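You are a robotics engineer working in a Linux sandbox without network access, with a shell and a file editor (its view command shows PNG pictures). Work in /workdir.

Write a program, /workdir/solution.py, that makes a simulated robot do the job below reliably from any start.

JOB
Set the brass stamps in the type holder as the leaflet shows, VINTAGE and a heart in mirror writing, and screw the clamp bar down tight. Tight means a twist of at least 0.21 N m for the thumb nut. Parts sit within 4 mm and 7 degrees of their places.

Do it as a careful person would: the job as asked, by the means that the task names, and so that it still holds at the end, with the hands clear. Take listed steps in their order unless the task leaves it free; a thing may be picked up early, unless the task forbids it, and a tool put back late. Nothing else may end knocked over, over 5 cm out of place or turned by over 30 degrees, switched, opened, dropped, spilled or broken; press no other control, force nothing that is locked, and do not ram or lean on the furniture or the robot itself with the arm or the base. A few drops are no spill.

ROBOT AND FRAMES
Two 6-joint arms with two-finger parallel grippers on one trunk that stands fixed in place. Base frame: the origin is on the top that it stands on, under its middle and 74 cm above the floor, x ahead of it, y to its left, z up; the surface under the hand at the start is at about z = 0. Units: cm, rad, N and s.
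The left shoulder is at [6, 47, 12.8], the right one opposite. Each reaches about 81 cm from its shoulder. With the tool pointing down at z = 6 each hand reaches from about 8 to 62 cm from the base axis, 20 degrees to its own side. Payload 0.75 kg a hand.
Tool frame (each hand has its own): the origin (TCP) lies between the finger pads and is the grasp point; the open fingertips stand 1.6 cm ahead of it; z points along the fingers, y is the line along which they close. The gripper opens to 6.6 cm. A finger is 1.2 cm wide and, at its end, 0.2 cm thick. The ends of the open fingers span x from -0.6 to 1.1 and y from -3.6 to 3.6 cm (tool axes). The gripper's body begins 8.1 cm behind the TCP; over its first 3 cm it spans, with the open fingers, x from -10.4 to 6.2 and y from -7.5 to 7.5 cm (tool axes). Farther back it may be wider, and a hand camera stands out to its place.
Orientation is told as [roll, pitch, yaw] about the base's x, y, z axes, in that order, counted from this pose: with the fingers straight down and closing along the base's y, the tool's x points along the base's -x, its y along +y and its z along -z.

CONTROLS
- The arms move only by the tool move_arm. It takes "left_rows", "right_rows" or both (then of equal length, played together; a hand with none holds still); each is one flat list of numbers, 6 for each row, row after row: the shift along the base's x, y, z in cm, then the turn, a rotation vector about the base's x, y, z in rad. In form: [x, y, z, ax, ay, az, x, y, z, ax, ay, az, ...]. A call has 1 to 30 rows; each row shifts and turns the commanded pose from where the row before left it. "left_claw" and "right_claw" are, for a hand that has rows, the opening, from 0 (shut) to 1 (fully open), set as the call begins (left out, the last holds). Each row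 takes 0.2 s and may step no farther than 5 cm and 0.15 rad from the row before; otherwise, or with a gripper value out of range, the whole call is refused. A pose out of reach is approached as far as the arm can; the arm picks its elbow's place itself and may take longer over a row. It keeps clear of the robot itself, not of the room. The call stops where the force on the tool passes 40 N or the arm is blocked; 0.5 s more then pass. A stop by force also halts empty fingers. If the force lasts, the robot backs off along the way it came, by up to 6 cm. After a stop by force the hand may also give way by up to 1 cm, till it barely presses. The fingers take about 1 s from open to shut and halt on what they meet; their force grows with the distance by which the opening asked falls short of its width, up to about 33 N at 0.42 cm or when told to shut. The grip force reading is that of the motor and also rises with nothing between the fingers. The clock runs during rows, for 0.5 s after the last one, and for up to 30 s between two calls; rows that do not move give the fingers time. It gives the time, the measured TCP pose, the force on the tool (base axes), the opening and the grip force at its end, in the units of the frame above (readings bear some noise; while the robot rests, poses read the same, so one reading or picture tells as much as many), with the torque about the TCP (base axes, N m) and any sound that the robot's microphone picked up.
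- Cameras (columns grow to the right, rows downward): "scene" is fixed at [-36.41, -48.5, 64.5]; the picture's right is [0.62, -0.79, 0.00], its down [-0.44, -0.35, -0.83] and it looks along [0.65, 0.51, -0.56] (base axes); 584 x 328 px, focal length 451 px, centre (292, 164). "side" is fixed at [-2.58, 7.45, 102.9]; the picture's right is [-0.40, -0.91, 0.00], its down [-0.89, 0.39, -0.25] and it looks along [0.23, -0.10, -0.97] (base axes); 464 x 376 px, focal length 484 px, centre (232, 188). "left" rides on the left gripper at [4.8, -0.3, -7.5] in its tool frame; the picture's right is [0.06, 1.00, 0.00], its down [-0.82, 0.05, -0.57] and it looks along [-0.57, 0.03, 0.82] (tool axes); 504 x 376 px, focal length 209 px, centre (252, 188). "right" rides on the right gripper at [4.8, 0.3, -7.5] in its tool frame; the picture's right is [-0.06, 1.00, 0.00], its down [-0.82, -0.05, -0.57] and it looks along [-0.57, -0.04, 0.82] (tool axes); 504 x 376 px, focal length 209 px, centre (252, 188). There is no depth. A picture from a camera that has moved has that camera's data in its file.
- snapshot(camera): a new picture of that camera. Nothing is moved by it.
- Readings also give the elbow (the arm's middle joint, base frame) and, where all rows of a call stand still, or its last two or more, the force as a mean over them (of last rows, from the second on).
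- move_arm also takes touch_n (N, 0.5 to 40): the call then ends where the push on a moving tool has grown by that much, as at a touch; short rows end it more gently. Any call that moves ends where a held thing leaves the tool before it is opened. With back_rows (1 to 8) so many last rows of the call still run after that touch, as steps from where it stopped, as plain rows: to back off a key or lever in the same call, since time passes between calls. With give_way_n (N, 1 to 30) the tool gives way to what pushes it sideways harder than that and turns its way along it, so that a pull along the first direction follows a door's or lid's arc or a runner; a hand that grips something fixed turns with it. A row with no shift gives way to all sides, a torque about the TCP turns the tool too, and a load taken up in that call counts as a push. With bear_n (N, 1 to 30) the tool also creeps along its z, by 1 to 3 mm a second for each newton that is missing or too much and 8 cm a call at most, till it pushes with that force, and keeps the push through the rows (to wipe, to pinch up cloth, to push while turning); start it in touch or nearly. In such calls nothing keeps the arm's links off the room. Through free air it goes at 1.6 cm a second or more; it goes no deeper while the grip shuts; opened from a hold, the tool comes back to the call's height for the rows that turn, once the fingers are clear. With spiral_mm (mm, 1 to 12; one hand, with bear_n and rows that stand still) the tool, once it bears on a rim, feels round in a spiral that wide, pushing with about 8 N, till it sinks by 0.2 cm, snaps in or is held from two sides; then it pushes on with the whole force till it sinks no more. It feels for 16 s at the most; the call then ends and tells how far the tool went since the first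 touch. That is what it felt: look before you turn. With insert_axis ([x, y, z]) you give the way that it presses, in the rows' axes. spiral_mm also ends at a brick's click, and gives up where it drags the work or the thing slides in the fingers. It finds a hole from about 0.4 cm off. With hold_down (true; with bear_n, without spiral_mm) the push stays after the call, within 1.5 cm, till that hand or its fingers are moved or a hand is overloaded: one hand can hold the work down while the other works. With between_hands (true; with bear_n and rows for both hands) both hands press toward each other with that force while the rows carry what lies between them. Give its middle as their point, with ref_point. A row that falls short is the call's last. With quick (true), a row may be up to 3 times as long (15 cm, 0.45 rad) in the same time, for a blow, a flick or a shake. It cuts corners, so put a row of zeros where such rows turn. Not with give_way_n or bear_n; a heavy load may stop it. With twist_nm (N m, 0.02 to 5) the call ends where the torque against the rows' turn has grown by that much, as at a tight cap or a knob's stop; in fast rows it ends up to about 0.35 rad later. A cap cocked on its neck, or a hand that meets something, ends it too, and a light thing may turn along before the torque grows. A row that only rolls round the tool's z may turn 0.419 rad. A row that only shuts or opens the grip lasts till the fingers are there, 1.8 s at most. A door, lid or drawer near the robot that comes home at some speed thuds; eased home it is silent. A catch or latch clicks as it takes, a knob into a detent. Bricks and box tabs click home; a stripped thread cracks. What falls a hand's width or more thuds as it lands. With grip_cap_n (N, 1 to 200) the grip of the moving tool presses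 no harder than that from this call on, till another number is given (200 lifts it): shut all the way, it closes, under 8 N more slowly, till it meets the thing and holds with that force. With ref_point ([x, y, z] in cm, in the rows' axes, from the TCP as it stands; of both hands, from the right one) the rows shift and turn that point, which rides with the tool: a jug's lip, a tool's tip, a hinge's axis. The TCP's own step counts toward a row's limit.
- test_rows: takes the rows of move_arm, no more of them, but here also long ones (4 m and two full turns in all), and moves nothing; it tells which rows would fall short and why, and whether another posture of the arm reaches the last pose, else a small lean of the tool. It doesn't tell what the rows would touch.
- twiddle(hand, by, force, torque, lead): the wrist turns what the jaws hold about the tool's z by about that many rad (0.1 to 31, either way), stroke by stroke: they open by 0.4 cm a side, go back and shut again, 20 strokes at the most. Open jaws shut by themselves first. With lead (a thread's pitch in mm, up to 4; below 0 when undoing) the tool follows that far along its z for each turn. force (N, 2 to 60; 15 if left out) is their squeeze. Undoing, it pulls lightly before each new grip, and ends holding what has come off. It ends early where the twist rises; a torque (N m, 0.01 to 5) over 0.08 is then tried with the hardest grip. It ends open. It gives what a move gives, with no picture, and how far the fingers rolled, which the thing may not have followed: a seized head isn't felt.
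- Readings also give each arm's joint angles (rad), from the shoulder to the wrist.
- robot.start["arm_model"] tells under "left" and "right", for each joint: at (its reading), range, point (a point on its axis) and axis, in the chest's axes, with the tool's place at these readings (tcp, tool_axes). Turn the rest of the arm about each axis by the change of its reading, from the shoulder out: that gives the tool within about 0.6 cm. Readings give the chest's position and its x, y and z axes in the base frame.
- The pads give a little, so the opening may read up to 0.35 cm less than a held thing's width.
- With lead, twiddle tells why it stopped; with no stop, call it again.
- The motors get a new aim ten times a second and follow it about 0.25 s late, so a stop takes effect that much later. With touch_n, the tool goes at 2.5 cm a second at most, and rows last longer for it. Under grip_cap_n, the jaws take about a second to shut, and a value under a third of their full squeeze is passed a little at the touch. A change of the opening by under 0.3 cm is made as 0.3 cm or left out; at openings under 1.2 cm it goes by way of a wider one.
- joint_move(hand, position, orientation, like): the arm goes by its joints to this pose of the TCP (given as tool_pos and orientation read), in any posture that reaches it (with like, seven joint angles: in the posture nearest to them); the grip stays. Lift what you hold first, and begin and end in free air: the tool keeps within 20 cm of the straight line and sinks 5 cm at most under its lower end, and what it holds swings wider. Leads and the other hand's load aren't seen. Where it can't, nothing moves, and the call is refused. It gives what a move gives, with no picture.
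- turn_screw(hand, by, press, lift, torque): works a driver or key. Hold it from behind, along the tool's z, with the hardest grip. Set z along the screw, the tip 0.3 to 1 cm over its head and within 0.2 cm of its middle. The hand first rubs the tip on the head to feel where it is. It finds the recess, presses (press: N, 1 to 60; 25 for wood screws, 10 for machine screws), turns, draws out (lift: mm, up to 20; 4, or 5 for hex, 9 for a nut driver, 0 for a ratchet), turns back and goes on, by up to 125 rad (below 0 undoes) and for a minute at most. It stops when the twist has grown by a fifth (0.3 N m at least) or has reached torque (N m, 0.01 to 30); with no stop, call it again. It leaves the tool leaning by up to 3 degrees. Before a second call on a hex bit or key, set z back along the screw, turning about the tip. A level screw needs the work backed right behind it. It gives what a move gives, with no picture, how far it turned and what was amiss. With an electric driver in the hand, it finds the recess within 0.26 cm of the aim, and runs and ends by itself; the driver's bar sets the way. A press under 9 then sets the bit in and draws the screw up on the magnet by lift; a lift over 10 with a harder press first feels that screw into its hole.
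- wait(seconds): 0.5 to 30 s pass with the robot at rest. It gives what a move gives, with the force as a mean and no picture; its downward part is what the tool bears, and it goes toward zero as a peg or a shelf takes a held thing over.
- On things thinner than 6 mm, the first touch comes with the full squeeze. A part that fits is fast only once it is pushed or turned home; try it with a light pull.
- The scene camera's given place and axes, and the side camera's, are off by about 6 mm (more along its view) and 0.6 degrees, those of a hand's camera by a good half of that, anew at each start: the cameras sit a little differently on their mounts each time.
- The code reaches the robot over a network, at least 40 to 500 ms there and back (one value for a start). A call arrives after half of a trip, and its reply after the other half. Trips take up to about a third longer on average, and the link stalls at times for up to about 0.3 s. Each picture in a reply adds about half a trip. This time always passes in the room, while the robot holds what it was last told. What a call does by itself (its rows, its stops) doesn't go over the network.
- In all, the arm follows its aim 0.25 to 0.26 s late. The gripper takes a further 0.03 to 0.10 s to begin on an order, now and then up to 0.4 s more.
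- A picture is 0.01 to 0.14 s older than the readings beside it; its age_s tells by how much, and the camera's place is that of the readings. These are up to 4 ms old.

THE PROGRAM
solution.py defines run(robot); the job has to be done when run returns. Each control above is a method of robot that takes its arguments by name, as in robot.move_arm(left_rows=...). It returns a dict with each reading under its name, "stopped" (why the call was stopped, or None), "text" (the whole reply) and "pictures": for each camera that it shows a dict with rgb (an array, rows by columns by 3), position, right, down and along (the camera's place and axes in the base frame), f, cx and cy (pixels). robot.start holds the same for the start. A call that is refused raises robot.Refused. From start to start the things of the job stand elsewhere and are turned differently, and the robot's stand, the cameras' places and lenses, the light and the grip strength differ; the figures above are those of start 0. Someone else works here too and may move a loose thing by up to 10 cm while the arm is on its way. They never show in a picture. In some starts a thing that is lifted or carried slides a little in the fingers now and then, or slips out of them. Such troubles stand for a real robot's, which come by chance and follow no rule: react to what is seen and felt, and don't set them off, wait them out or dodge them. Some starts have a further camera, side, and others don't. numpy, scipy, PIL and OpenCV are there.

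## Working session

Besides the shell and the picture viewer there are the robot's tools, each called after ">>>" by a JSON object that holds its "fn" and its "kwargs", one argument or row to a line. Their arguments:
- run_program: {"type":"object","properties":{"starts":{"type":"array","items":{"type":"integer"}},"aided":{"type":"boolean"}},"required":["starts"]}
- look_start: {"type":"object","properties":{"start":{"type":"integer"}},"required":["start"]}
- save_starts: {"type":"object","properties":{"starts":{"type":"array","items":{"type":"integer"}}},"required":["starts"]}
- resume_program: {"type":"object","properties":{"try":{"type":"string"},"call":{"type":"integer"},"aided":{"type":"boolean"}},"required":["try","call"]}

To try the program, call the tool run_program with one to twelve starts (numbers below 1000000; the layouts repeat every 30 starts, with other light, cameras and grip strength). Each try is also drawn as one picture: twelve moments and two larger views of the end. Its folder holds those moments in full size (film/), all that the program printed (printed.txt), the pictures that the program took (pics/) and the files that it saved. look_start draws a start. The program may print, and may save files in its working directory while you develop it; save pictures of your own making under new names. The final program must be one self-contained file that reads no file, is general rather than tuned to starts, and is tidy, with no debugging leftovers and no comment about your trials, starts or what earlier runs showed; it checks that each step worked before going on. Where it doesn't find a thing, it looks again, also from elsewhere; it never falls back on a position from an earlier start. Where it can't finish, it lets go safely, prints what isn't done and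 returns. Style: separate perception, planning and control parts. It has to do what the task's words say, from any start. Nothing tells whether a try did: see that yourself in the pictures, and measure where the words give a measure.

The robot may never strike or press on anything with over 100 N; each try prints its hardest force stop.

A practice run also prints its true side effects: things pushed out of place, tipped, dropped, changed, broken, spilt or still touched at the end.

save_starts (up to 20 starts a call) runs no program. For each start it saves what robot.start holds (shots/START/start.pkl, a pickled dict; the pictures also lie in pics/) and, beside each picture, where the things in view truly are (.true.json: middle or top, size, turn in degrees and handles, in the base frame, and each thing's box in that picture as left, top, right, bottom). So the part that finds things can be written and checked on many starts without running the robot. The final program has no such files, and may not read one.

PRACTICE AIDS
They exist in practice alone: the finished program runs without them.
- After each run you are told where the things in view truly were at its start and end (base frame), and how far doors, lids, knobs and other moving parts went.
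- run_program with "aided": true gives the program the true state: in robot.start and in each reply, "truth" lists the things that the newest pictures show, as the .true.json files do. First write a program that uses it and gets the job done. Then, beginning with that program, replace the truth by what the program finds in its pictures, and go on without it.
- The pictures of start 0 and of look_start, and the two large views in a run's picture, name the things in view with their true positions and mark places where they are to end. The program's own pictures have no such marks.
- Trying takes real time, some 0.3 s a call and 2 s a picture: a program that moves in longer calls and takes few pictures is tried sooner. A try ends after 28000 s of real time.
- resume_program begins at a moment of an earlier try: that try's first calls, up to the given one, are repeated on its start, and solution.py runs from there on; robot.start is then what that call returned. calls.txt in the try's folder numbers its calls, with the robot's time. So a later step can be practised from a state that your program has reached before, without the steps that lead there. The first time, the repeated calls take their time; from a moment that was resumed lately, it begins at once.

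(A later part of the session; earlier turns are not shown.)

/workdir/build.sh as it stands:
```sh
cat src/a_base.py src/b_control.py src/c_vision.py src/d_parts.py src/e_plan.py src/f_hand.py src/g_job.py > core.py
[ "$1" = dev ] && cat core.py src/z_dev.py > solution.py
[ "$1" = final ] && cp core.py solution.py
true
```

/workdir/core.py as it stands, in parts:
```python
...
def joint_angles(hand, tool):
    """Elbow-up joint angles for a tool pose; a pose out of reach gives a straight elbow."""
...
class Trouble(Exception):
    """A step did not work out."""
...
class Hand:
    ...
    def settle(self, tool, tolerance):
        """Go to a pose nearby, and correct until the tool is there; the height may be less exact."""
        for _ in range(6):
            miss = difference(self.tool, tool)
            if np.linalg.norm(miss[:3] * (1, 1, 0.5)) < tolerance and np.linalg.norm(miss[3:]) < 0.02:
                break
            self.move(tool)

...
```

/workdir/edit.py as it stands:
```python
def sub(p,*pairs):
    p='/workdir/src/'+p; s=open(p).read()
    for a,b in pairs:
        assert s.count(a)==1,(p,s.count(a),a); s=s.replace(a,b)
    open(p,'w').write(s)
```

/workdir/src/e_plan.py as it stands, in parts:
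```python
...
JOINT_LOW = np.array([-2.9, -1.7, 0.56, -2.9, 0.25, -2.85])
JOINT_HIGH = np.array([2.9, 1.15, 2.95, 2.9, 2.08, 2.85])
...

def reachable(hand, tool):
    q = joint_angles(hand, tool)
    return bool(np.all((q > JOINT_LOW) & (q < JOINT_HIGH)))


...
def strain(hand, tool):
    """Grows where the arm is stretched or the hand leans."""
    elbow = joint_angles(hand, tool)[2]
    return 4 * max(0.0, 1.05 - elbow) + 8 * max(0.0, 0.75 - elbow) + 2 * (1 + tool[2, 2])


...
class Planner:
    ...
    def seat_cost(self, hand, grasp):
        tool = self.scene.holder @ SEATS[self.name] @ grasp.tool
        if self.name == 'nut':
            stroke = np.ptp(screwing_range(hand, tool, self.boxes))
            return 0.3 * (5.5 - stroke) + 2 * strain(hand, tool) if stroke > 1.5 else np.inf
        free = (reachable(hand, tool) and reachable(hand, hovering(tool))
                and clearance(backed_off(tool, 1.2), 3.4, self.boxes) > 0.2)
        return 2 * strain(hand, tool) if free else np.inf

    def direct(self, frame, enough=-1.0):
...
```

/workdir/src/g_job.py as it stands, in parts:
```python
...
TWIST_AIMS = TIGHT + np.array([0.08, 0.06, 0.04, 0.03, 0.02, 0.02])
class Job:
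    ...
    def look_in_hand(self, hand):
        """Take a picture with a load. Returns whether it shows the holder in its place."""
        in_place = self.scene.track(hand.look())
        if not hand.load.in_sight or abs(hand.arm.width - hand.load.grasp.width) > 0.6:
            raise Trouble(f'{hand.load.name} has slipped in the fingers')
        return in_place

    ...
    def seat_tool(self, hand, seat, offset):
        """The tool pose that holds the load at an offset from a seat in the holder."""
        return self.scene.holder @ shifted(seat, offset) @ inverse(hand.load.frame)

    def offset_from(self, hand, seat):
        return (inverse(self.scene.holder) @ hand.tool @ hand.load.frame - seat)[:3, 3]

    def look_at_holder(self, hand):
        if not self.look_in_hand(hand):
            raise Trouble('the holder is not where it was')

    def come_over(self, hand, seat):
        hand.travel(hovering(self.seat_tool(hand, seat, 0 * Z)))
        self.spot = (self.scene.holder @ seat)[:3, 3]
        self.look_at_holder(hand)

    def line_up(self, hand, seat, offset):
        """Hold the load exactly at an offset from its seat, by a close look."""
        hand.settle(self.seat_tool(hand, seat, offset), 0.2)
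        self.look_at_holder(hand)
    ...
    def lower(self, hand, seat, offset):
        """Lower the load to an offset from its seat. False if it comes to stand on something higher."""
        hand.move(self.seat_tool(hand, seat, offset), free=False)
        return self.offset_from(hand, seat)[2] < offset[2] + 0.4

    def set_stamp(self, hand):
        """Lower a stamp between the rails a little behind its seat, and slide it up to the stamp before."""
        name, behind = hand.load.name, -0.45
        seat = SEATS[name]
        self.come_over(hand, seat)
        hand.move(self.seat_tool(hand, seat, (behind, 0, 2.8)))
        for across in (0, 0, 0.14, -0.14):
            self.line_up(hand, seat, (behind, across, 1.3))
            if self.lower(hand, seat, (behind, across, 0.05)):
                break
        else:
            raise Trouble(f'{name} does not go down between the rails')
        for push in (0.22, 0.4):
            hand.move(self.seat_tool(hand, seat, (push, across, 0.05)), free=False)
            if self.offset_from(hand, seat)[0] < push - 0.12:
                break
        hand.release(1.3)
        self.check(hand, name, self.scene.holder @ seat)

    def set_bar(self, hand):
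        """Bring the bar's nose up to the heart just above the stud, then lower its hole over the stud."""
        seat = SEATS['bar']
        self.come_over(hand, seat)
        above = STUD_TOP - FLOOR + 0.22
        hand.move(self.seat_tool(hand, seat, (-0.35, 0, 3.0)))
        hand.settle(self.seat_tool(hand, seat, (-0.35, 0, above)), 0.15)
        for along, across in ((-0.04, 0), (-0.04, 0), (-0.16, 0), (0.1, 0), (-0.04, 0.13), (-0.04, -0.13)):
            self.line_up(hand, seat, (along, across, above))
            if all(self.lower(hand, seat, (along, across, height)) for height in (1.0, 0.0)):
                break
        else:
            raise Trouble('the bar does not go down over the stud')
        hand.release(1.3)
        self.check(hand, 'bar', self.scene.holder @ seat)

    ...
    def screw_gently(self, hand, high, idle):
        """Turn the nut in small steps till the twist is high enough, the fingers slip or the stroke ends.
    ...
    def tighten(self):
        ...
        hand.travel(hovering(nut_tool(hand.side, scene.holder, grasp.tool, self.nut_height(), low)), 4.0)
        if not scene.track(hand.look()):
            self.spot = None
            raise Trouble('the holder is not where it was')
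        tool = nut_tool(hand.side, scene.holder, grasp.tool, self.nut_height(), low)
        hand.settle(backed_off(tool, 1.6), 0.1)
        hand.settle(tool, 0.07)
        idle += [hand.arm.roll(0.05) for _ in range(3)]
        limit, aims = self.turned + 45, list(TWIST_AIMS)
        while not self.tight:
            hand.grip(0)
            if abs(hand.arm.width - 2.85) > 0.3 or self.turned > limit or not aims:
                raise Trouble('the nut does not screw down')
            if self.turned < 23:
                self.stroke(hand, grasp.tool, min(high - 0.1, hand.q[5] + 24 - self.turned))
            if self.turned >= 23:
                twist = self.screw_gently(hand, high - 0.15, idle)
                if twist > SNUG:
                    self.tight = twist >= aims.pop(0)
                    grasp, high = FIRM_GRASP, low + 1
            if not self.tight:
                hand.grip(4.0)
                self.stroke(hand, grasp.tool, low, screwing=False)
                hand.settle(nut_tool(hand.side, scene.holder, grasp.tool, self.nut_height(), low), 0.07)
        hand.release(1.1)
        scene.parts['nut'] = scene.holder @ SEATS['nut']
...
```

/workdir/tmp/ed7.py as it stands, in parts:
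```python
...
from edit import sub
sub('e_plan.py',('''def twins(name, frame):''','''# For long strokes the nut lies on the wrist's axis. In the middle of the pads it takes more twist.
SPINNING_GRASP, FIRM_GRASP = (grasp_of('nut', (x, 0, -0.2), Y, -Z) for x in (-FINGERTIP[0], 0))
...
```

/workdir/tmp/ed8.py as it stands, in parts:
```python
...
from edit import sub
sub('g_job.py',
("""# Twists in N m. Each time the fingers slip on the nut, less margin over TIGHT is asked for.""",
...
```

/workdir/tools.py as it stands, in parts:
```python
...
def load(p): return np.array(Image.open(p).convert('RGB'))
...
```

```bash
cd /workdir && cat src/a_base.py src/b_control.py src/z_dev.py; cat devtrace.py | head -80; cat edit.py
```

```text
"""Set the line VINTAGE + heart in the type holder and clamp it with the bar and the thumb nut.

Parts of this file: geometry, control (the arms), perception (the hand cameras), planning
(grasps and paths) and the job itself. Lengths are in cm, angles in rad, poses are 4 x 4 matrices.
"""
import collections
import copy
import itertools
import math

import cv2
import numpy as np

# ----------------------------------------------------------------------------------------------
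# Geometry
# ----------------------------------------------------------------------------------------------

X, Y, Z = np.eye(3)
SIDE = {'left': 1, 'right': -1}


def rot(vector):
    """Rotation matrix of a rotation vector."""
    return cv2.Rodrigues(np.asarray(vector, float))[0]


def rotvec(matrix):
    """Rotation vector of a rotation matrix."""
    skew = np.array([matrix[2, 1] - matrix[1, 2], matrix[0, 2] - matrix[2, 0], matrix[1, 0] - matrix[0, 1]]) / 2
    if np.trace(matrix) > 2.99:
        return skew
    return cv2.Rodrigues(np.ascontiguousarray(matrix))[0].ravel()


def pose(position=(0, 0, 0), rotation=np.eye(3)):
    result = np.eye(4)
    result[:3, :3], result[:3, 3] = rotation, position
    return result


def flat_pose(x, y, z, yaw):
    return pose((x, y, z), rot(yaw * Z))


def inverse(frame):
    return pose(-frame[:3, 3] @ frame[:3, :3], frame[:3, :3].T)


def apply(frame, points):
    return np.asarray(points) @ frame[:3, :3].T + frame[:3, 3]


def shifted(frame, shift):
    return pose(frame[:3, 3] + shift, frame[:3, :3])


def twisted(frame, twist, pivot):
    """The frame turned by twist[3:] about the pivot and shifted by twist[:3]."""
    turn = rot(twist[3:])
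    return pose(turn @ (frame[:3, 3] - pivot) + pivot + twist[:3], turn @ frame[:3, :3])


def difference(start, end):
    """Shift and rotation vector that take one pose to another."""
    return np.r_[end[:3, 3] - start[:3, 3], rotvec(end[:3, :3] @ start[:3, :3].T)]


def unit(vectors):
    return vectors / (np.linalg.norm(vectors, axis=-1, keepdims=True) + 1e-12)


def yaw_of(frame):
    return math.atan2(frame[1, 0], frame[0, 0])


def tool_pose(position, roll=0.0, pitch=0.0, yaw=0.0):
    """Tool pose in the robot's convention: all angles zero is fingers straight down."""
    return pose(position, rot(yaw * Z) @ rot(pitch * Y) @ rot(roll * X) @ np.diag([-1.0, 1.0, -1.0]))


UPPER_ARM = np.array([5.95, 0.0, 30.0])
FOREARM, HAND_LENGTH = 30.0, 20.0


def shoulder(hand):
    return np.array([6.0, 47.0 * SIDE[hand], 12.8])


def arm_frames(hand, q):
    """Tool pose, joint axes and joint positions at the joint angles q."""
    axes, frames, turn = [], [], np.eye(3)
    for axis, angle in zip((Z, Y, Y, Z, Y, Z), q):
        axes.append(turn @ axis)
        turn = turn @ rot(axis * angle)
        frames.append(turn)
    elbow = shoulder(hand) + frames[1] @ UPPER_ARM
    wrist = elbow + FOREARM * frames[2][:, 2]
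    joints = [shoulder(hand)] * 2 + [elbow] + [wrist] * 3
    return pose(wrist + HAND_LENGTH * turn[:, 2], turn), np.array(axes), np.array(joints)


def forward(hand, q):
    return arm_frames(hand, q)[0]


def joint_angles(hand, tool):
    """Elbow-up joint angles for a tool pose; a pose out of reach gives a straight elbow."""
    x, y, z = tool[:3, 3] - HAND_LENGTH * tool[:3, 2] - shoulder(hand)
    upper, kink = math.hypot(*UPPER_ARM), math.atan2(UPPER_ARM[0], UPPER_ARM[2])
    cosine = (x * x + y * y + z * z - upper ** 2 - FOREARM ** 2) / (2 * upper * FOREARM)
    bend = math.acos(min(1.0, max(-1.0, cosine)))
    waist = math.atan2(y, x)
    lean = math.atan2(math.hypot(x, y), z) - math.atan2(FOREARM * math.sin(bend), upper + FOREARM * math.cos(bend))
    w = (rot(waist * Z) @ rot((lean + bend) * Y)).T @ tool[:3, :3]
    return np.array([waist, lean - kink, bend + kink, math.atan2(w[1, 2], w[0, 2]),
                     math.acos(min(1.0, max(-1.0, w[2, 2]))), math.atan2(w[2, 1], -w[2, 0])])


def joint_path(hand, start, end, spacing=3.0):
    """Joint angles along a straight line of the TCP, with the wrist roll staying inside its range."""
    first, last = forward(hand, start), forward(hand, end)
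    normal = np.cross(first[:3, 2], last[:3, 2])
    swing = unit(normal) * math.atan2(np.linalg.norm(normal), first[:3, 2] @ last[:3, 2])
    shift = last[:3, 3] - first[:3, 3]
    count = math.ceil(max(np.linalg.norm(shift) / spacing, np.abs(end - start).max() / 0.25, 1))
    path = []
    for part in np.arange(1, count) / count:
        q = joint_angles(hand, pose(first[:3, 3] + part * shift, rot(part * swing) @ first[:3, :3]))
        q[5] = start[5] + part * (end[5] - start[5])
        path.append(q)
    return path + [end]


# ----------------------------------------------------------------------------------------------
# Control
# ----------------------------------------------------------------------------------------------

FULL_OPENING = 6.6


class Trouble(Exception):
    """A step did not work out."""


class Arm:
    """Moves one arm by joint angles.

    A joint rests behind its command by a sag and by a dead band from friction. Both grow with the
    lever of the hand's weight; what is left over is learnt from where the arm comes to rest.
    """
    SAG_PER_CM = np.array([0, 0.55, 0.15, 0.5, 0.2, 0]) / 1000
    BAND = np.array([5.1, 1.0, 7.6, 2.0, 1.8, 6.1]) / 1000
    BAND_PER_CM = np.array([0, 0.24, 0.03, 0.3, 0.2, 0]) / 1000
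    LEAST_STEP = np.array([0.7, 0.8, 1.0, 2.0, 1.7, 6.0]) / 1000
    START_SAG = 0.85

    def __init__(self, robot, hand):
        self.robot, self.hand = robot, hand
        self.read(robot.start)
        self.command = tool_pose(forward(hand, self.q)[:3, 3] + self.START_SAG * Z)
        self.side = np.zeros(6)
        self.learnt = np.c_[[0, 0.007, -0.003, 0, -0.003, 0], np.zeros(6)]
        self.doubt = np.diag(np.repeat([0.006, 0.0015, 0.25, 0.002], [6, 6, 3, 3])) ** 2

    def read(self, reply):
        self.q = joint_angles(self.hand, tool_pose(reply[self.hand + '_tool_pos'], *reply[self.hand + '_orientation']))
        self.width = reply[self.hand + '_width']
        self.reply = reply

    def aim(self, q, side):
        """The command that brings the joints to q from these sides; side 0 leaves a joint at rest."""
        tool, axes, joints = arm_frames(self.hand, q)
        lever = np.cross(axes, tool[:3, 3] - joints)[:, 2]
        band = self.BAND + self.BAND_PER_CM * np.abs(lever) + self.learnt[:, 1]
        return forward(self.hand, q + self.SAG_PER_CM * lever + self.learnt[:, 0] + side * band)

    def lose_command(self):
        """The robot has changed the command by itself: guess it, and let the next free moves correct the guess."""
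        self.command = self.aim(self.q, np.zeros(6))
        self.doubt[12:, 12:] += np.diag(np.repeat([0.6, 0.03], 3)) ** 2

    def learn(self, expected, distance):
        """Kalman step for the joints' offsets and bands, and for the command (its place, and its turn in tool axes)."""
        tool, axes, joints = arm_frames(self.hand, self.q)
        jacobian = np.hstack([np.cross(axes, tool[:3, 3] - joints), axes @ tool[:3, :3]]).T
        rows = np.abs(self.side)[:, None] * np.hstack([np.eye(6), np.diag(self.side), -np.linalg.pinv(jacobian)])
        self.doubt += np.diag(np.repeat([0.0008 + 0.003 * distance, 0.0003 + 0.001 * distance, 0], 6)) ** 2
        spread = rows @ self.doubt @ rows.T + np.eye(6) * 0.003 ** 2
        gain, limit = self.doubt @ rows.T @ np.linalg.inv(spread), 2.5 * np.sqrt(np.diag(spread))
        step = gain @ np.clip(expected - self.q, -limit, limit)
        self.doubt -= gain @ rows @ self.doubt
        self.learnt += step[:12].reshape(2, 6).T
        self.command = pose(self.command[:3, 3] + step[12:15], self.command[:3, :3] @ rot(step[15:]))

    def send(self, rows, opening=None, **options):
        """Play the rows. Returns why they were not played to the end, or None."""
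        if opening is not None:
            options[self.hand + '_claw'] = float(np.clip(opening / FULL_OPENING, 0, 1))
        for first in range(0, len(rows), 30):
            options[self.hand + '_rows'] = [float(value) for row in rows[first:first + 30] for value in row]
            try:
                self.read(self.robot.move_arm(**options))
            except self.robot.Refused as refusal:
                raise Trouble(f'a move of the {self.hand} arm was refused: {refusal}') from refusal
            if self.reply['stopped'] or 'out of reach' in self.reply['text']:
                self.lose_command()
                return self.reply['stopped'] or 'out of reach'
        for row in rows:
            self.command = twisted(self.command, row, self.command[:3, 3])
        return None

    def follow(self, path, opening=None, pace=3.0, free=True, **options):
        """Run through a list of joint angles at pace cm a row. free: the hand will touch nothing."""
        start = at = self.q
        aims = [self.command]
        for q in path:
            moving = np.abs(q - at) > self.LEAST_STEP
            side = np.where(moving, np.sign(q - at), 0 if len(aims) == 1 else self.side)
            if len(aims) == 1:
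                aims.append(self.aim(at, side))
            at, self.side = np.where(moving, q, at), side
            aims.append(self.aim(at, side))
        rows = []
        for before, after in zip(aims, aims[1:]):
            step = difference(before, after)
            count = math.ceil(max(np.linalg.norm(step[:3]) / pace, np.linalg.norm(step[3:]) / 0.14, 1))
            rows += [step / count] * count
        rows[-1:] = [rows[-1] * 0.7, rows[-1] * 0.3]
        stopped = self.send(rows, opening, **options)
        if free and not stopped:
            self.learn(at, min(1.0, np.linalg.norm(at - start)))
        return stopped

    def grip(self, opening):
        return self.send([np.zeros(6)] * 2, opening)

    def roll(self, angle):
        """Roll the wrist on from where it was told to be. Returns the upward torque on the tool."""
        stopped = self.send([np.r_[0, 0, 0, angle * self.command[:3, 2]], np.zeros(6), np.zeros(6)])
        if stopped:
            raise Trouble(f'the {self.hand} wrist was stopped: {stopped}')
        return self.reply[self.hand + '_torque'][2]




_run = run
def run(robot):
    import sys, traceback; sys.path.insert(0, '/workdir')
    from devlog import Logged
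    robot = Logged(robot)
    out = open('trace.txt', 'w')
    try:
        import devtrace
        devtrace.install(globals(), robot, out)
        _run(robot)
    except Exception:
        print(traceback.format_exc()[-900:])
    finally:
        robot.dump(); out.close()
"""dev only: tracing by monkeypatching"""
import numpy as np, time
np.set_printoptions(precision=2, suppress=True, linewidth=900)
TN={**{k:f'letter {k.lower()} stamp' for k in 'VINTAGELH'},'heart':'heart stamp','bar':'blue clamp bar','nut':'thumb nut'}
def install(G, robot, out):
    Job, Hand, Load, Scene, Arm = (G[k] for k in 'Job Hand Load Scene Arm'.split())
    inverse, difference, flat_pose, yaw_of = (G[k] for k in 'inverse difference flat_pose yaw_of'.split())
    count=lambda: robot.i if 'i' in robot.__dict__ else len(robot.log)
    def say(*a): print('%4d'%count(), *a, file=out, flush=True)
    G['print']=lambda *a:(say('!!!!',*a),print('[%d]'%count(),*a))
    def truth():
        T={}
        for e in [robot.start]+[l[2] for l in robot.log[:count()]]:
            for t in e.get('truth') or []: T[t['name']]=t
        return T
    tp=lambda t:flat_pose(*t['centre'],np.radians(t['yaw']))
    P=lambda F:'%s yaw %.0f tilt %.0f'%(F[:3,3],np.degrees(yaw_of(F)),np.degrees(G['tilt_of'](F)))
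    def rel(sc,n):
        s=n+' '+(P(inverse(sc.holder)@sc.parts[n]) if n in sc.parts else 'unknown'); T=truth()
        if TN[n] in T: R=inverse(tp(T['type holder']))@tp(T[TN[n]]); s+=' | true %s z %.2f yaw %.0f tilt %s'%(R[:2,3],T[TN[n]]['centre'][2]-1.12,np.degrees(yaw_of(R)),T[TN[n]]['tilt'])
        return s
    def wrap(cls,name,before=None,after=None):
        f=getattr(cls,name,None)
        if f is None: return
        def g(s,*a,**k):
            if before: before(s,*a,**k)
            r=f(s,*a,**k)
            if after: after(s,r,*a,**k)
            return r
        setattr(cls,name,g)
    stock=lambda sc:'sought %s unknown %s'%(sc.sought,[u[:2].round(0).tolist() for u in sc.unknown])
    def surveyed(s,r): say('survey done: holder',P(s.scene.holder),stock(s.scene))
    wrap(Job,'survey',lambda s:say('survey'),surveyed)
    def inspected(s,r,p):
        say('inspected',p,stock(s.scene))
        for n,F in s.scene.parts.items():
            if np.linalg.norm(F[:3,3]-p)<4: say('     ',P(F),'|',rel(s.scene,n))
    wrap(Job,'inspect',None,inspected)
    lean=lambda T:round(np.degrees(np.arccos(min(1,-T[2,2]))))
    wrap(Job,'pick',lambda s,h,n,m:say('PICK',n,h.side,P(m.frame),'lean',lean(m.frame@m.grasp.tool),'open %.1f cost %.1f'%(m.opening,m.cost),'->',P(m.target) if m.target is not None else 'seat'),
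         lambda s,r,h,n,m:say('   held',h.load.frame[:3,3],'want',inverse(m.grasp.tool)[:3,3],'w',h.arm.width,'f',h.arm.reply[h.side+'_grasp_force']))
    wrap(Job,'check',None,lambda s,r,h,n,F,**k:say('   check',rel(s.scene,n)))
    wrap(Job,'lower',None,lambda s,r,h,seat,o:say('   lower',o,'at',s.offset_from(h,seat),r,'F',h.arm.reply[h.side+'_wrist_force']))
    wrap(Job,'line_up',None,lambda s,r,h,seat,o:say('   lined',s.offset_from(h,seat)-o))
    def releasing(h,gap):
        if h.load: say('   release',P(inverse(h.scene.holder)@h.tool@h.load.frame),'F',h.arm.reply[h.side+'_wrist_force'])
    wrap(Hand,'release',releasing)
    def reviewed(s,r,names):
        for n in names: say('   review',rel(s.scene,n))
    wrap(Job,'review',None,reviewed)
    wrap(Job,'stroke',None,lambda s,r,h,g,roll,screwing=True:screwing and say('   stroke %.1f Tz'%s.turned,h.arm.reply[h.side+'_torque'][2],'w',h.arm.width,(inverse(s.scene.holder)@h.tool)[:3,3],'F',h.arm.reply[h.side+'_wrist_force']))
    T=[]
    wrap(Arm,'roll',None,lambda s,r,a:T.append(r))
    def gently(s,r,h,high,idle): say('   gently %.1f'%s.turned,'%.3f'%r,'idle %.2f'%np.median(idle),np.array(T),(inverse(s.scene.holder)@h.tool)[:3,3]); T.clear()
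    wrap(Job,'screw_gently',None,gently)
    fit=G['fit_edges']; last=[]
    def fe(*a):
        r=fit(*a); last.append(r); del last[:-20]; return r
    G['fit_edges']=fe
    old=[]
    def following(s,v): last.clear(); old[:]=[s.frame.copy()]
    wrap(Load,'follow',following,lambda s,r,v:say('      in hand',r,'fit %s sup %.2f'%((difference(old[0],last[0][0])*[1,1,1,57,57,57])[[0,2,4]],last[0][1]),'' if np.abs(difference(old[0],s.frame)/[.15,1,.15,1,.05,1]).max()<1 else 'SLID %s'%(difference(old[0],s.frame)*[1,1,1,57,57,57])[[0,2,4]],'wide %.2f'%max(l[1] for l in last) if len(last)>1 else ''))
    H=[]
    def tracking(s,v): H[:]=[s.holder]
    def tracked(s,r,v):
        d=difference(H[0],s.holder)
        if not r or np.abs(d[:2]).max()>.12: say('      track',r,v.support,d[[0,1,5]])
    wrap(Scene,'track',tracking,tracked)
    C={}
    def confirming(s,n,vs,*a,**k): C[n]=s.parts[n]
    def confirmed(s,r,n,vs,*a,**k):
        d=difference(C[n],s.parts[n])
        if not r or np.abs(d[:2]).max()>.25 or n in('bar','nut'): say('      confirm',n,r,d[[0,1,5]],'%.2f'%last[-1][1] if last else '')
    wrap(Scene,'confirm',confirming,confirmed)
def sub(p,*pairs):
    p='/workdir/src/'+p; s=open(p).read()
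    for a,b in pairs:
        assert s.count(a)==1,(p,s.count(a),a); s=s.replace(a,b)
    open(p,'w').write(s)
```

```bash
cd /workdir && ./py - <<'E'
import pickle,glob
s=pickle.load(open(sorted(glob.glob('shots/*/start.pkl'))[0],'rb'))
m=s['arm_model']['left']
print(m.keys() if isinstance(m,dict) else type(m))
for j in (m['joints'] if 'joints' in m else m): print(j['range'] if isinstance(j,dict) else j)
E
grep -n -A45 "PICK bar" runs/029_start263/trace.txt | cut -c1-170 | head -90
```

```text
dict_keys(['at', 'range', 'point', 'axis', 'slides', 'tcp', 'tool_axes'])
at
range
point
axis
slides
tcp
tool_axes
104: 342 PICK bar left [34.18 17.75  1.64] yaw -151 tilt 0 lean 0 open 4.0 cost 2.1 -> seat
105- 344       confirm bar True [-0.08 -0.05  0.  ] 0.77
106- 346       confirm bar True [-0.01 -0.02 -0.  ] 0.79
107- 349    held [-0.4  -0.    1.38] want [-0.33  0.    1.4 ] w 2.13 f 27.0
108- 351       in hand True fit [-0.    0.46  3.99] sup 0.74 SLID [-0.    0.46  3.99] 
109- 355       in hand True fit [ 0.01 -0.04  0.02] sup 0.69  wide 0.71
110- 361    lined [ 0.04  0.03 -0.03]
111- 362    lower (-0.04, 0, 1.0) at [-0.15  0.05  1.38] True F [-0.1, 1.8, 4.4]
112- 363    lower (-0.04, 0, 0.0) at [-0.12  0.07  0.87] False F [-0.3, 3.4, 8.6]
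113- 365       in hand True fit [  0.    -0.44 -20.34] sup 0.76 SLID [  0.    -0.44 -20.34] 
114- 371    lined [ 1.89 -0.31 -0.54]
115- 372    lower (-0.04, 0, 1.0) at [ 1.81 -0.31  1.27] True F [4.2, -7.5, 7.2]
116- 373    lower (-0.04, 0, 0.0) at [ 1.76 -0.29  1.16] False F [1.2, -4.5, 14.3]
117- 380       in hand True fit [-0.04 -0.13 -2.81] sup 0.37  wide 0.42
118- 386    lined [ 2.59 -0.35 -0.71]
119- 387    lower (-0.16, 0, 1.0) at [ 2.48 -0.35  1.05] True F [3.7, -9.0, 12.3]
120- 388    lower (-0.16, 0, 0.0) at [ 2.5  -0.34  1.05] False F [3.1, -5.4, 15.4]
121- 395       in hand True fit [ 0.03 -0.06 -6.28] sup 0.31  wide 0.36
122- 401    lined [ 2.59 -0.33 -0.71]
123- 402    lower (0.1, 0, 1.0) at [ 2.7  -0.3   1.05] True F [1.8, -5.3, 12.5]
124- 403    lower (0.1, 0, 0.0) at [ 2.67 -0.29  1.04] False F [1.6, -3.4, 18.4]
125- 410       in hand True fit [-0.2  -0.18 -7.54] sup 0.34  wide 0.39
126- 416    lined [ 2.92 -0.32 -0.8 ]
127- 417    lower (-0.04, 0.13, 1.0) at [ 2.88 -0.18  0.99] True F [0.7, 1.0, 14.7]
128- 418    lower (-0.04, 0.13, 0.0) at [2.66 0.12 0.32] True F [0.9, 0.5, 16.9]
129- 418    release [-1.34  0.12  2.2 ] yaw -0 tilt 1 F [0.9, 0.5, 16.9]
130- 421       confirm bar True [-0.31  0.64  0.  ] 0.94
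131- 421    check bar [-3.29  0.03  1.88] yaw 0 tilt 0 | true [-4.12  0.08] z 1.88 yaw 0 tilt 0
132- 438       confirm V True [-0.27  0.56 -0.01] 0.95
133- 438       confirm I False [0. 0. 0.] 0.26
134- 438       confirm N True [-0.18  0.42  0.04] 0.29
135- 438       confirm T True [-0.39  0.54  0.01] 0.32
136- 438       confirm A True [-0.34  0.48  0.01] 0.30
137- 438       confirm G True [-0.27  0.53  0.01] 0.40
138- 438       confirm E True [-0.28  0.52  0.01] 0.40
139- 438       confirm heart True [-0.2   0.55  0.01] 0.92
140- 448       confirm I True [-0.25  0.37  0.  ] 0.98
141- 448 inspected [15.57  8.11  3.68] sought [] unknown []
142- 448       [14.6  10.12  3.73] yaw 114 tilt 0 | V [14.64 -0.02  2.61] yaw 0 tilt 0 | true [13.93 -0.18] z 2.58 yaw 0 tilt 1
143- 448       [15.29  8.56  3.69] yaw 113 tilt 0 | I [12.94 -0.03  2.57] yaw -0 tilt 0 | true [12.32 -0.12] z 2.58 yaw 180 tilt 1
144- 448       [15.8   7.21  3.76] yaw 114 tilt 0 | N [11.49  0.04  2.64] yaw 0 tilt 0 | true [10.79 -0.1 ] z 2.58 yaw 0 tilt 1
145- 448       [16.54  5.57  3.75] yaw 114 tilt 0 | T [9.69 0.02 2.63] yaw 0 tilt 0 | true [ 9.05 -0.09] z 2.58 yaw 0 tilt 0
146- 448 !!!! Setback: not seated: V, I, N, T, A, G, E, heart
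147- 448 survey
148- 498       confirm nut True [-0.03  0.19 -0.1 ] 0.68
149- 498       confirm V True [ 0.2  -0.51 -0.  ] 0.30
```

```bash
cd /workdir && for d in runs/029_*; do echo $d; grep gently $d/trace.txt | awk '$4>0.1' | cut -c1-330; done
```

```text
runs/029_start222
 539    gently 30.3 0.247 idle 0.08 [ 0.1   0.11  0.02  0.07  0.09  0.07  0.09  0.1   0.09  0.1   0.03 -0.01  0.09  0.1   0.07  0.06  0.05  0.05  0.05  0.08  0.06  0.03  0.16  0.12  0.35  0.32  0.31  0.26  0.25  0.28  0.12  0.17  0.14  0.12  0.22  0.25  0.28  0.28] [-6.12  0.09  4.19]
 556    gently 30.9 0.260 idle 0.08 [0.22 0.18 0.17 0.13 0.08 0.12 0.26 0.34 0.38 0.3  0.27 0.23 0.26 0.27] [-5.9   0.16  4.29]
 573    gently 31.4 0.270 idle 0.08 [0.22 0.13 0.1  0.14 0.06 0.06 0.19 0.3  0.41 0.31 0.33 0.29 0.29 0.28] [-6.13  0.19  4.3 ]
runs/029_start241
 480    gently 29.9 0.317 idle 0.07 [0.06 0.05 0.09 0.04 0.06 0.12 0.04 0.07 0.1  0.08 0.1  0.09 0.08 0.05 0.06 0.1  0.07 0.06 0.07 0.09 0.13 0.13 0.18 0.18 0.18 0.07 0.23 0.24 0.28 0.34 0.42 0.4 ] [-5.57 -0.11  4.28]
runs/029_start242
 450    gently 30.2 0.213 idle 0.08 [0.05 0.04 0.02 0.11 0.06 0.07 0.12 0.05 0.08 0.07 0.1  0.08 0.07 0.1  0.1  0.1  0.07 0.1  0.09 0.09 0.06 0.09 0.12 0.21 0.3  0.28 0.26 0.23 0.25 0.18 0.12 0.12 0.06 0.19 0.19 0.28 0.31 0.29] [-5.62  0.07  4.37]
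 468    gently 30.8 0.273 idle 0.08 [0.27 0.35 0.35 0.3  0.41 0.35 0.29 0.3  0.26 0.27 0.21 0.19 0.16 0.11] [-5.7   0.15  4.27]
runs/029_start243
 602    gently 30.2 0.348 idle 0.08 [0.08 0.06 0.06 0.05 0.08 0.1  0.08 0.06 0.07 0.06 0.09 0.05 0.1  0.12 0.13 0.08 0.09 0.1  0.06 0.09 0.09 0.06 0.1  0.06 0.03 0.18 0.2  0.3  0.24 0.39 0.41 0.47] [-5.29  0.08  4.42]
runs/029_start246
 608    gently 30.1 0.290 idle 0.07 [0.06 0.07 0.11 0.09 0.07 0.07 0.1  0.06 0.09 0.07 0.07 0.08 0.09 0.07 0.1  0.1  0.1  0.04 0.1  0.05 0.08 0.07 0.14 0.04 0.17 0.31 0.29 0.35 0.37 0.36] [-5.58  0.03  4.36]
runs/029_start247
 429    gently 30.0 0.317 idle 0.10 [0.09 0.07 0.07 0.08 0.08 0.1  0.09 0.12 0.15 0.11 0.1  0.08 0.05 0.09 0.12 0.12 0.12 0.1  0.1  0.1  0.1  0.06 0.09 0.11 0.23 0.29 0.31 0.37 0.44 0.44] [-5.4  -0.06  4.32]
runs/029_start250
 489    gently 30.0 0.303 idle 0.06 [0.05 0.05 0.07 0.06 0.05 0.05 0.05 0.1  0.06 0.09 0.08 0.04 0.09 0.08 0.05 0.08 0.04 0.08 0.07 0.07 0.08 0.06 0.19 0.03 0.12 0.17 0.24 0.26 0.22 0.25 0.31 0.32 0.37 0.4 ] [-5.75 -0.08  4.27]
runs/029_start259
 429    gently 29.8 0.290 idle 0.09 [0.04 0.09 0.09 0.08 0.09 0.08 0.08 0.1  0.09 0.1  0.09 0.06 0.12 0.11 0.11 0.12 0.05 0.1  0.07 0.08 0.09 0.1  0.14 0.31 0.39 0.44] [-5.64 -0.08  4.35]
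runs/029_start260
 586    gently 30.3 0.247 idle 0.06 [0.03 0.06 0.01 0.08 0.08 0.07 0.05 0.06 0.05 0.07 0.06 0.06 0.09 0.05 0.12 0.11 0.08 0.1  0.06 0.05 0.09 0.1  0.09 0.08 0.21 0.21 0.26 0.3  0.32 0.3  0.28 0.31 0.32 0.29 0.12 0.15 0.17 0.18] [-5.83  0.16  4.4 ]
 605    gently 30.9 0.317 idle 0.06 [0.26 0.19 0.23 0.18 0.14 0.14 0.09 0.03 0.08 0.27 0.36 0.4  0.37] [-5.8   0.19  4.23]
runs/029_start263
 644    gently 30.0 0.347 idle 0.07 [0.06 0.11 0.07 0.08 0.07 0.1  0.09 0.05 0.08 0.09 0.13 0.07 0.1  0.07 0.05 0.08 0.06 0.07 0.03 0.05 0.05 0.08 0.08 0.17 0.2  0.28 0.25 0.33 0.43 0.49] [-5.46  0.07  4.37]
runs/029_start267
 688    gently 30.1 0.293 idle 0.07 [0.11 0.07 0.07 0.05 0.1  0.08 0.07 0.08 0.01 0.06 0.03 0.08 0.05 0.07 0.07 0.03 0.07 0.11 0.08 0.11 0.07 0.09 0.11 0.09 0.19 0.22 0.22 0.27 0.33 0.32 0.4  0.37] [-5.53  0.13  4.31]
runs/029_start34
 538    gently 30.7 0.260 idle 0.08 [0.06 0.07 0.06 0.1  0.09 0.06 0.09 0.04 0.07 0.06 0.06 0.09 0.07 0.04 0.07 0.08 0.1  0.07 0.08 0.09 0.1  0.09 0.1  0.09 0.08 0.07 0.18 0.3  0.33 0.39 0.3  0.3  0.34 0.29 0.3  0.09 0.11 0.1  0.12 0.17 0.17] [-5.91  0.35  4.28]
 558    gently 31.4 0.223 idle 0.08 [0.03 0.27 0.36 0.28 0.22 0.15 0.25 0.2  0.2  0.2  0.17 0.13 0.06 0.08 0.09] [-5.8   0.25  4.3 ]
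 577    gently 32.1 0.223 idle 0.08 [0.02 0.25 0.35 0.29 0.27 0.27 0.21 0.21 0.15 0.18 0.15 0.11 0.13 0.   0.03] [-5.97  0.34  4.36]
 598    gently 32.8 0.247 idle 0.08 [0.11 0.27 0.35 0.34 0.29 0.26 0.22 0.24 0.18 0.17 0.17 0.14 0.08 0.05 0.04] [-5.86  0.26  4.29]
```

```bash
cd /workdir && ./py - <<'E'
import pickle,glob
s=pickle.load(open(sorted(glob.glob('shots/*/start.pkl'))[0],'rb'))
print(s['arm_model']['left']['range'])
E
cat > tmp/ed9.py <<'E'
import sys; sys.path.insert(0,'/workdir')
from edit import sub
sub('e_plan.py',
('''def reachable(hand, tool):
    q = joint_angles(hand, tool)
    return bool(np.all((q > JOINT_LOW) & (q < JOINT_HIGH)))
''','''def reachable(hand, tool, slack=0.0):
    """Whether the joints stay well inside their ranges; slack uses up some of that margin."""
    q = joint_angles(hand, tool)
    return bool(np.all((q > JOINT_LOW - slack) & (q < JOINT_HIGH + slack)))
'''),
('''        return 2 * strain(hand, tool) if free else np.inf
''','''        return (3 if self.name == 'bar' else 2) * strain(hand, tool) if free else np.inf
'''))
sub('g_job.py',
('''    def look_at_holder(self, hand):
        if not self.look_in_hand(hand):
            raise Trouble('the holder is not where it was')
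''','''    def look_at_seat(self, hand, seat):
        if not self.look_in_hand(hand):
            raise Trouble('the holder is not where it was')
        tool = self.seat_tool(hand, seat, 1.3 * Z)
        if tool[2, 2] > -math.cos(0.3) or not reachable(hand.side, tool, slack=0.15):
            raise Trouble(f'{hand.load.name} has tipped in the fingers')
'''),
('''        self.spot = (self.scene.holder @ seat)[:3, 3]
        self.look_at_holder(hand)
''','''        self.spot = (self.scene.holder @ seat)[:3, 3]
        self.look_at_seat(hand, seat)
'''),
('''        self.look_at_holder(hand)
        hand.settle(self.seat_tool(hand, seat, offset), 0.06)

    def lower(self, hand, seat, offset):
''','''        self.look_at_seat(hand, seat)
        hand.settle(self.seat_tool(hand, seat, offset), 0.06)
        if np.any(np.abs(self.offset_from(hand, seat) - offset) > (0.4, 0.4, 0.6)):
            raise Trouble(f'{hand.load.name} does not line up with its seat')

    def lower(self, hand, seat, offset, tolerance):
'''),
('offset[2] + 0.4\n','offset[2] + tolerance\n'),
('(behind, across, 0.05)):','(behind, across, 0.05), 0.4):'),
('(along, across, height)) for','(along, across, height), 0.26) for'),
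('''        limit, aims = self.turned + 45, list(TWIST_AIMS)
''','''        limit, aims, twist = self.turned + 45, list(TWIST_AIMS), 0.0
'''),
('''                twist = self.screw_gently(hand, high - 0.15, idle)
''','''                twist = max(twist, self.screw_gently(hand, high - 0.15, idle))
'''))
E
cat tmp/g9.py | head -30; grep -h "lower (.*, 1.0)" runs/02[0-9]_*/trace.txt | awk '{print}' | sed 's/.*at \[//; s/\].*//' | awk '{print $3}' | sort -n | uniq -c | tr '\n' ';'
```

```text
[[-3.05433, 3.05433], [-1.81514, 1.22173], [0.0, 0.0], [0.03491, 3.10669], [-3.05433, 3.05433], [-1.8326, 2.19911], [-3.05433, 3.05433]]
import glob,re,numpy as np
np.set_printoptions(precision=2,suppress=True,linewidth=200)
D={}; L=[]; S=[]
for f in sorted(glob.glob('runs/01[89]*/trace.txt')+glob.glob('runs/0[23]*/trace.txt')):
    t=open(f).read()
    for m in re.finditer(r'lower \([^)]*, ([\d.]+)\) at \[([^\]]*)\] True',t):
        D.setdefault(m.group(1),[]).append(float(m.group(2).split()[2])-float(m.group(1)))
    for m in re.finditer(r'lined \[([^\]]*)\]',t): L.append(np.array(m.group(1).split(),float))
    for blk in t.split('PICK ')[1:]:
        p=[float(m.group(1).split()[2]) for m in re.finditer(r'SLID \[([^\]]*)\]',blk)]
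        if p and 'seat' in blk.split('\n')[0]: S.append((round(max(abs(np.cumsum(p))),0),blk.split()[0]))
for k,v in D.items(): print(k,len(v),np.sort(v)[-10:])
L=np.array(L); print(np.sort(np.linalg.norm(L[:,:2],axis=1))[-14:],np.sort(abs(L[:,2]))[-14:]); print([(int(a),b) for a,b in sorted(S)[-20:]])
      1 0.75;      1 0.85;      1 0.87;      1 0.89;      1 0.9;      1 0.91;      2 0.92;      2 0.93;      1 0.94;      1 0.95;      2 0.96;      3 0.97;      4 0.98;      2 0.99;      1 1.;      4 1.01;      5 1.03;      3 1.04;      3 1.05;      2 1.06;      1 1.07;      2 1.08;      1 1.11;      1 1.27;      1 1.38;      1 1.46;      1 1.52;      1 1.53;      1 1.55;      1 1.69;
```

```bash
cd /workdir && ./py tmp/ed9.py && sed -i "s/wrap(Job,'lower',None,lambda s,r,h,seat,o:/wrap(Job,'lower',None,lambda s,r,h,seat,o,tol:/" devtrace.py && sh build.sh dev && ./py -c "import solution" && awk 'length>120' core.py | wc -l; grep -n look_at_holder core.py
```

```text
0
```

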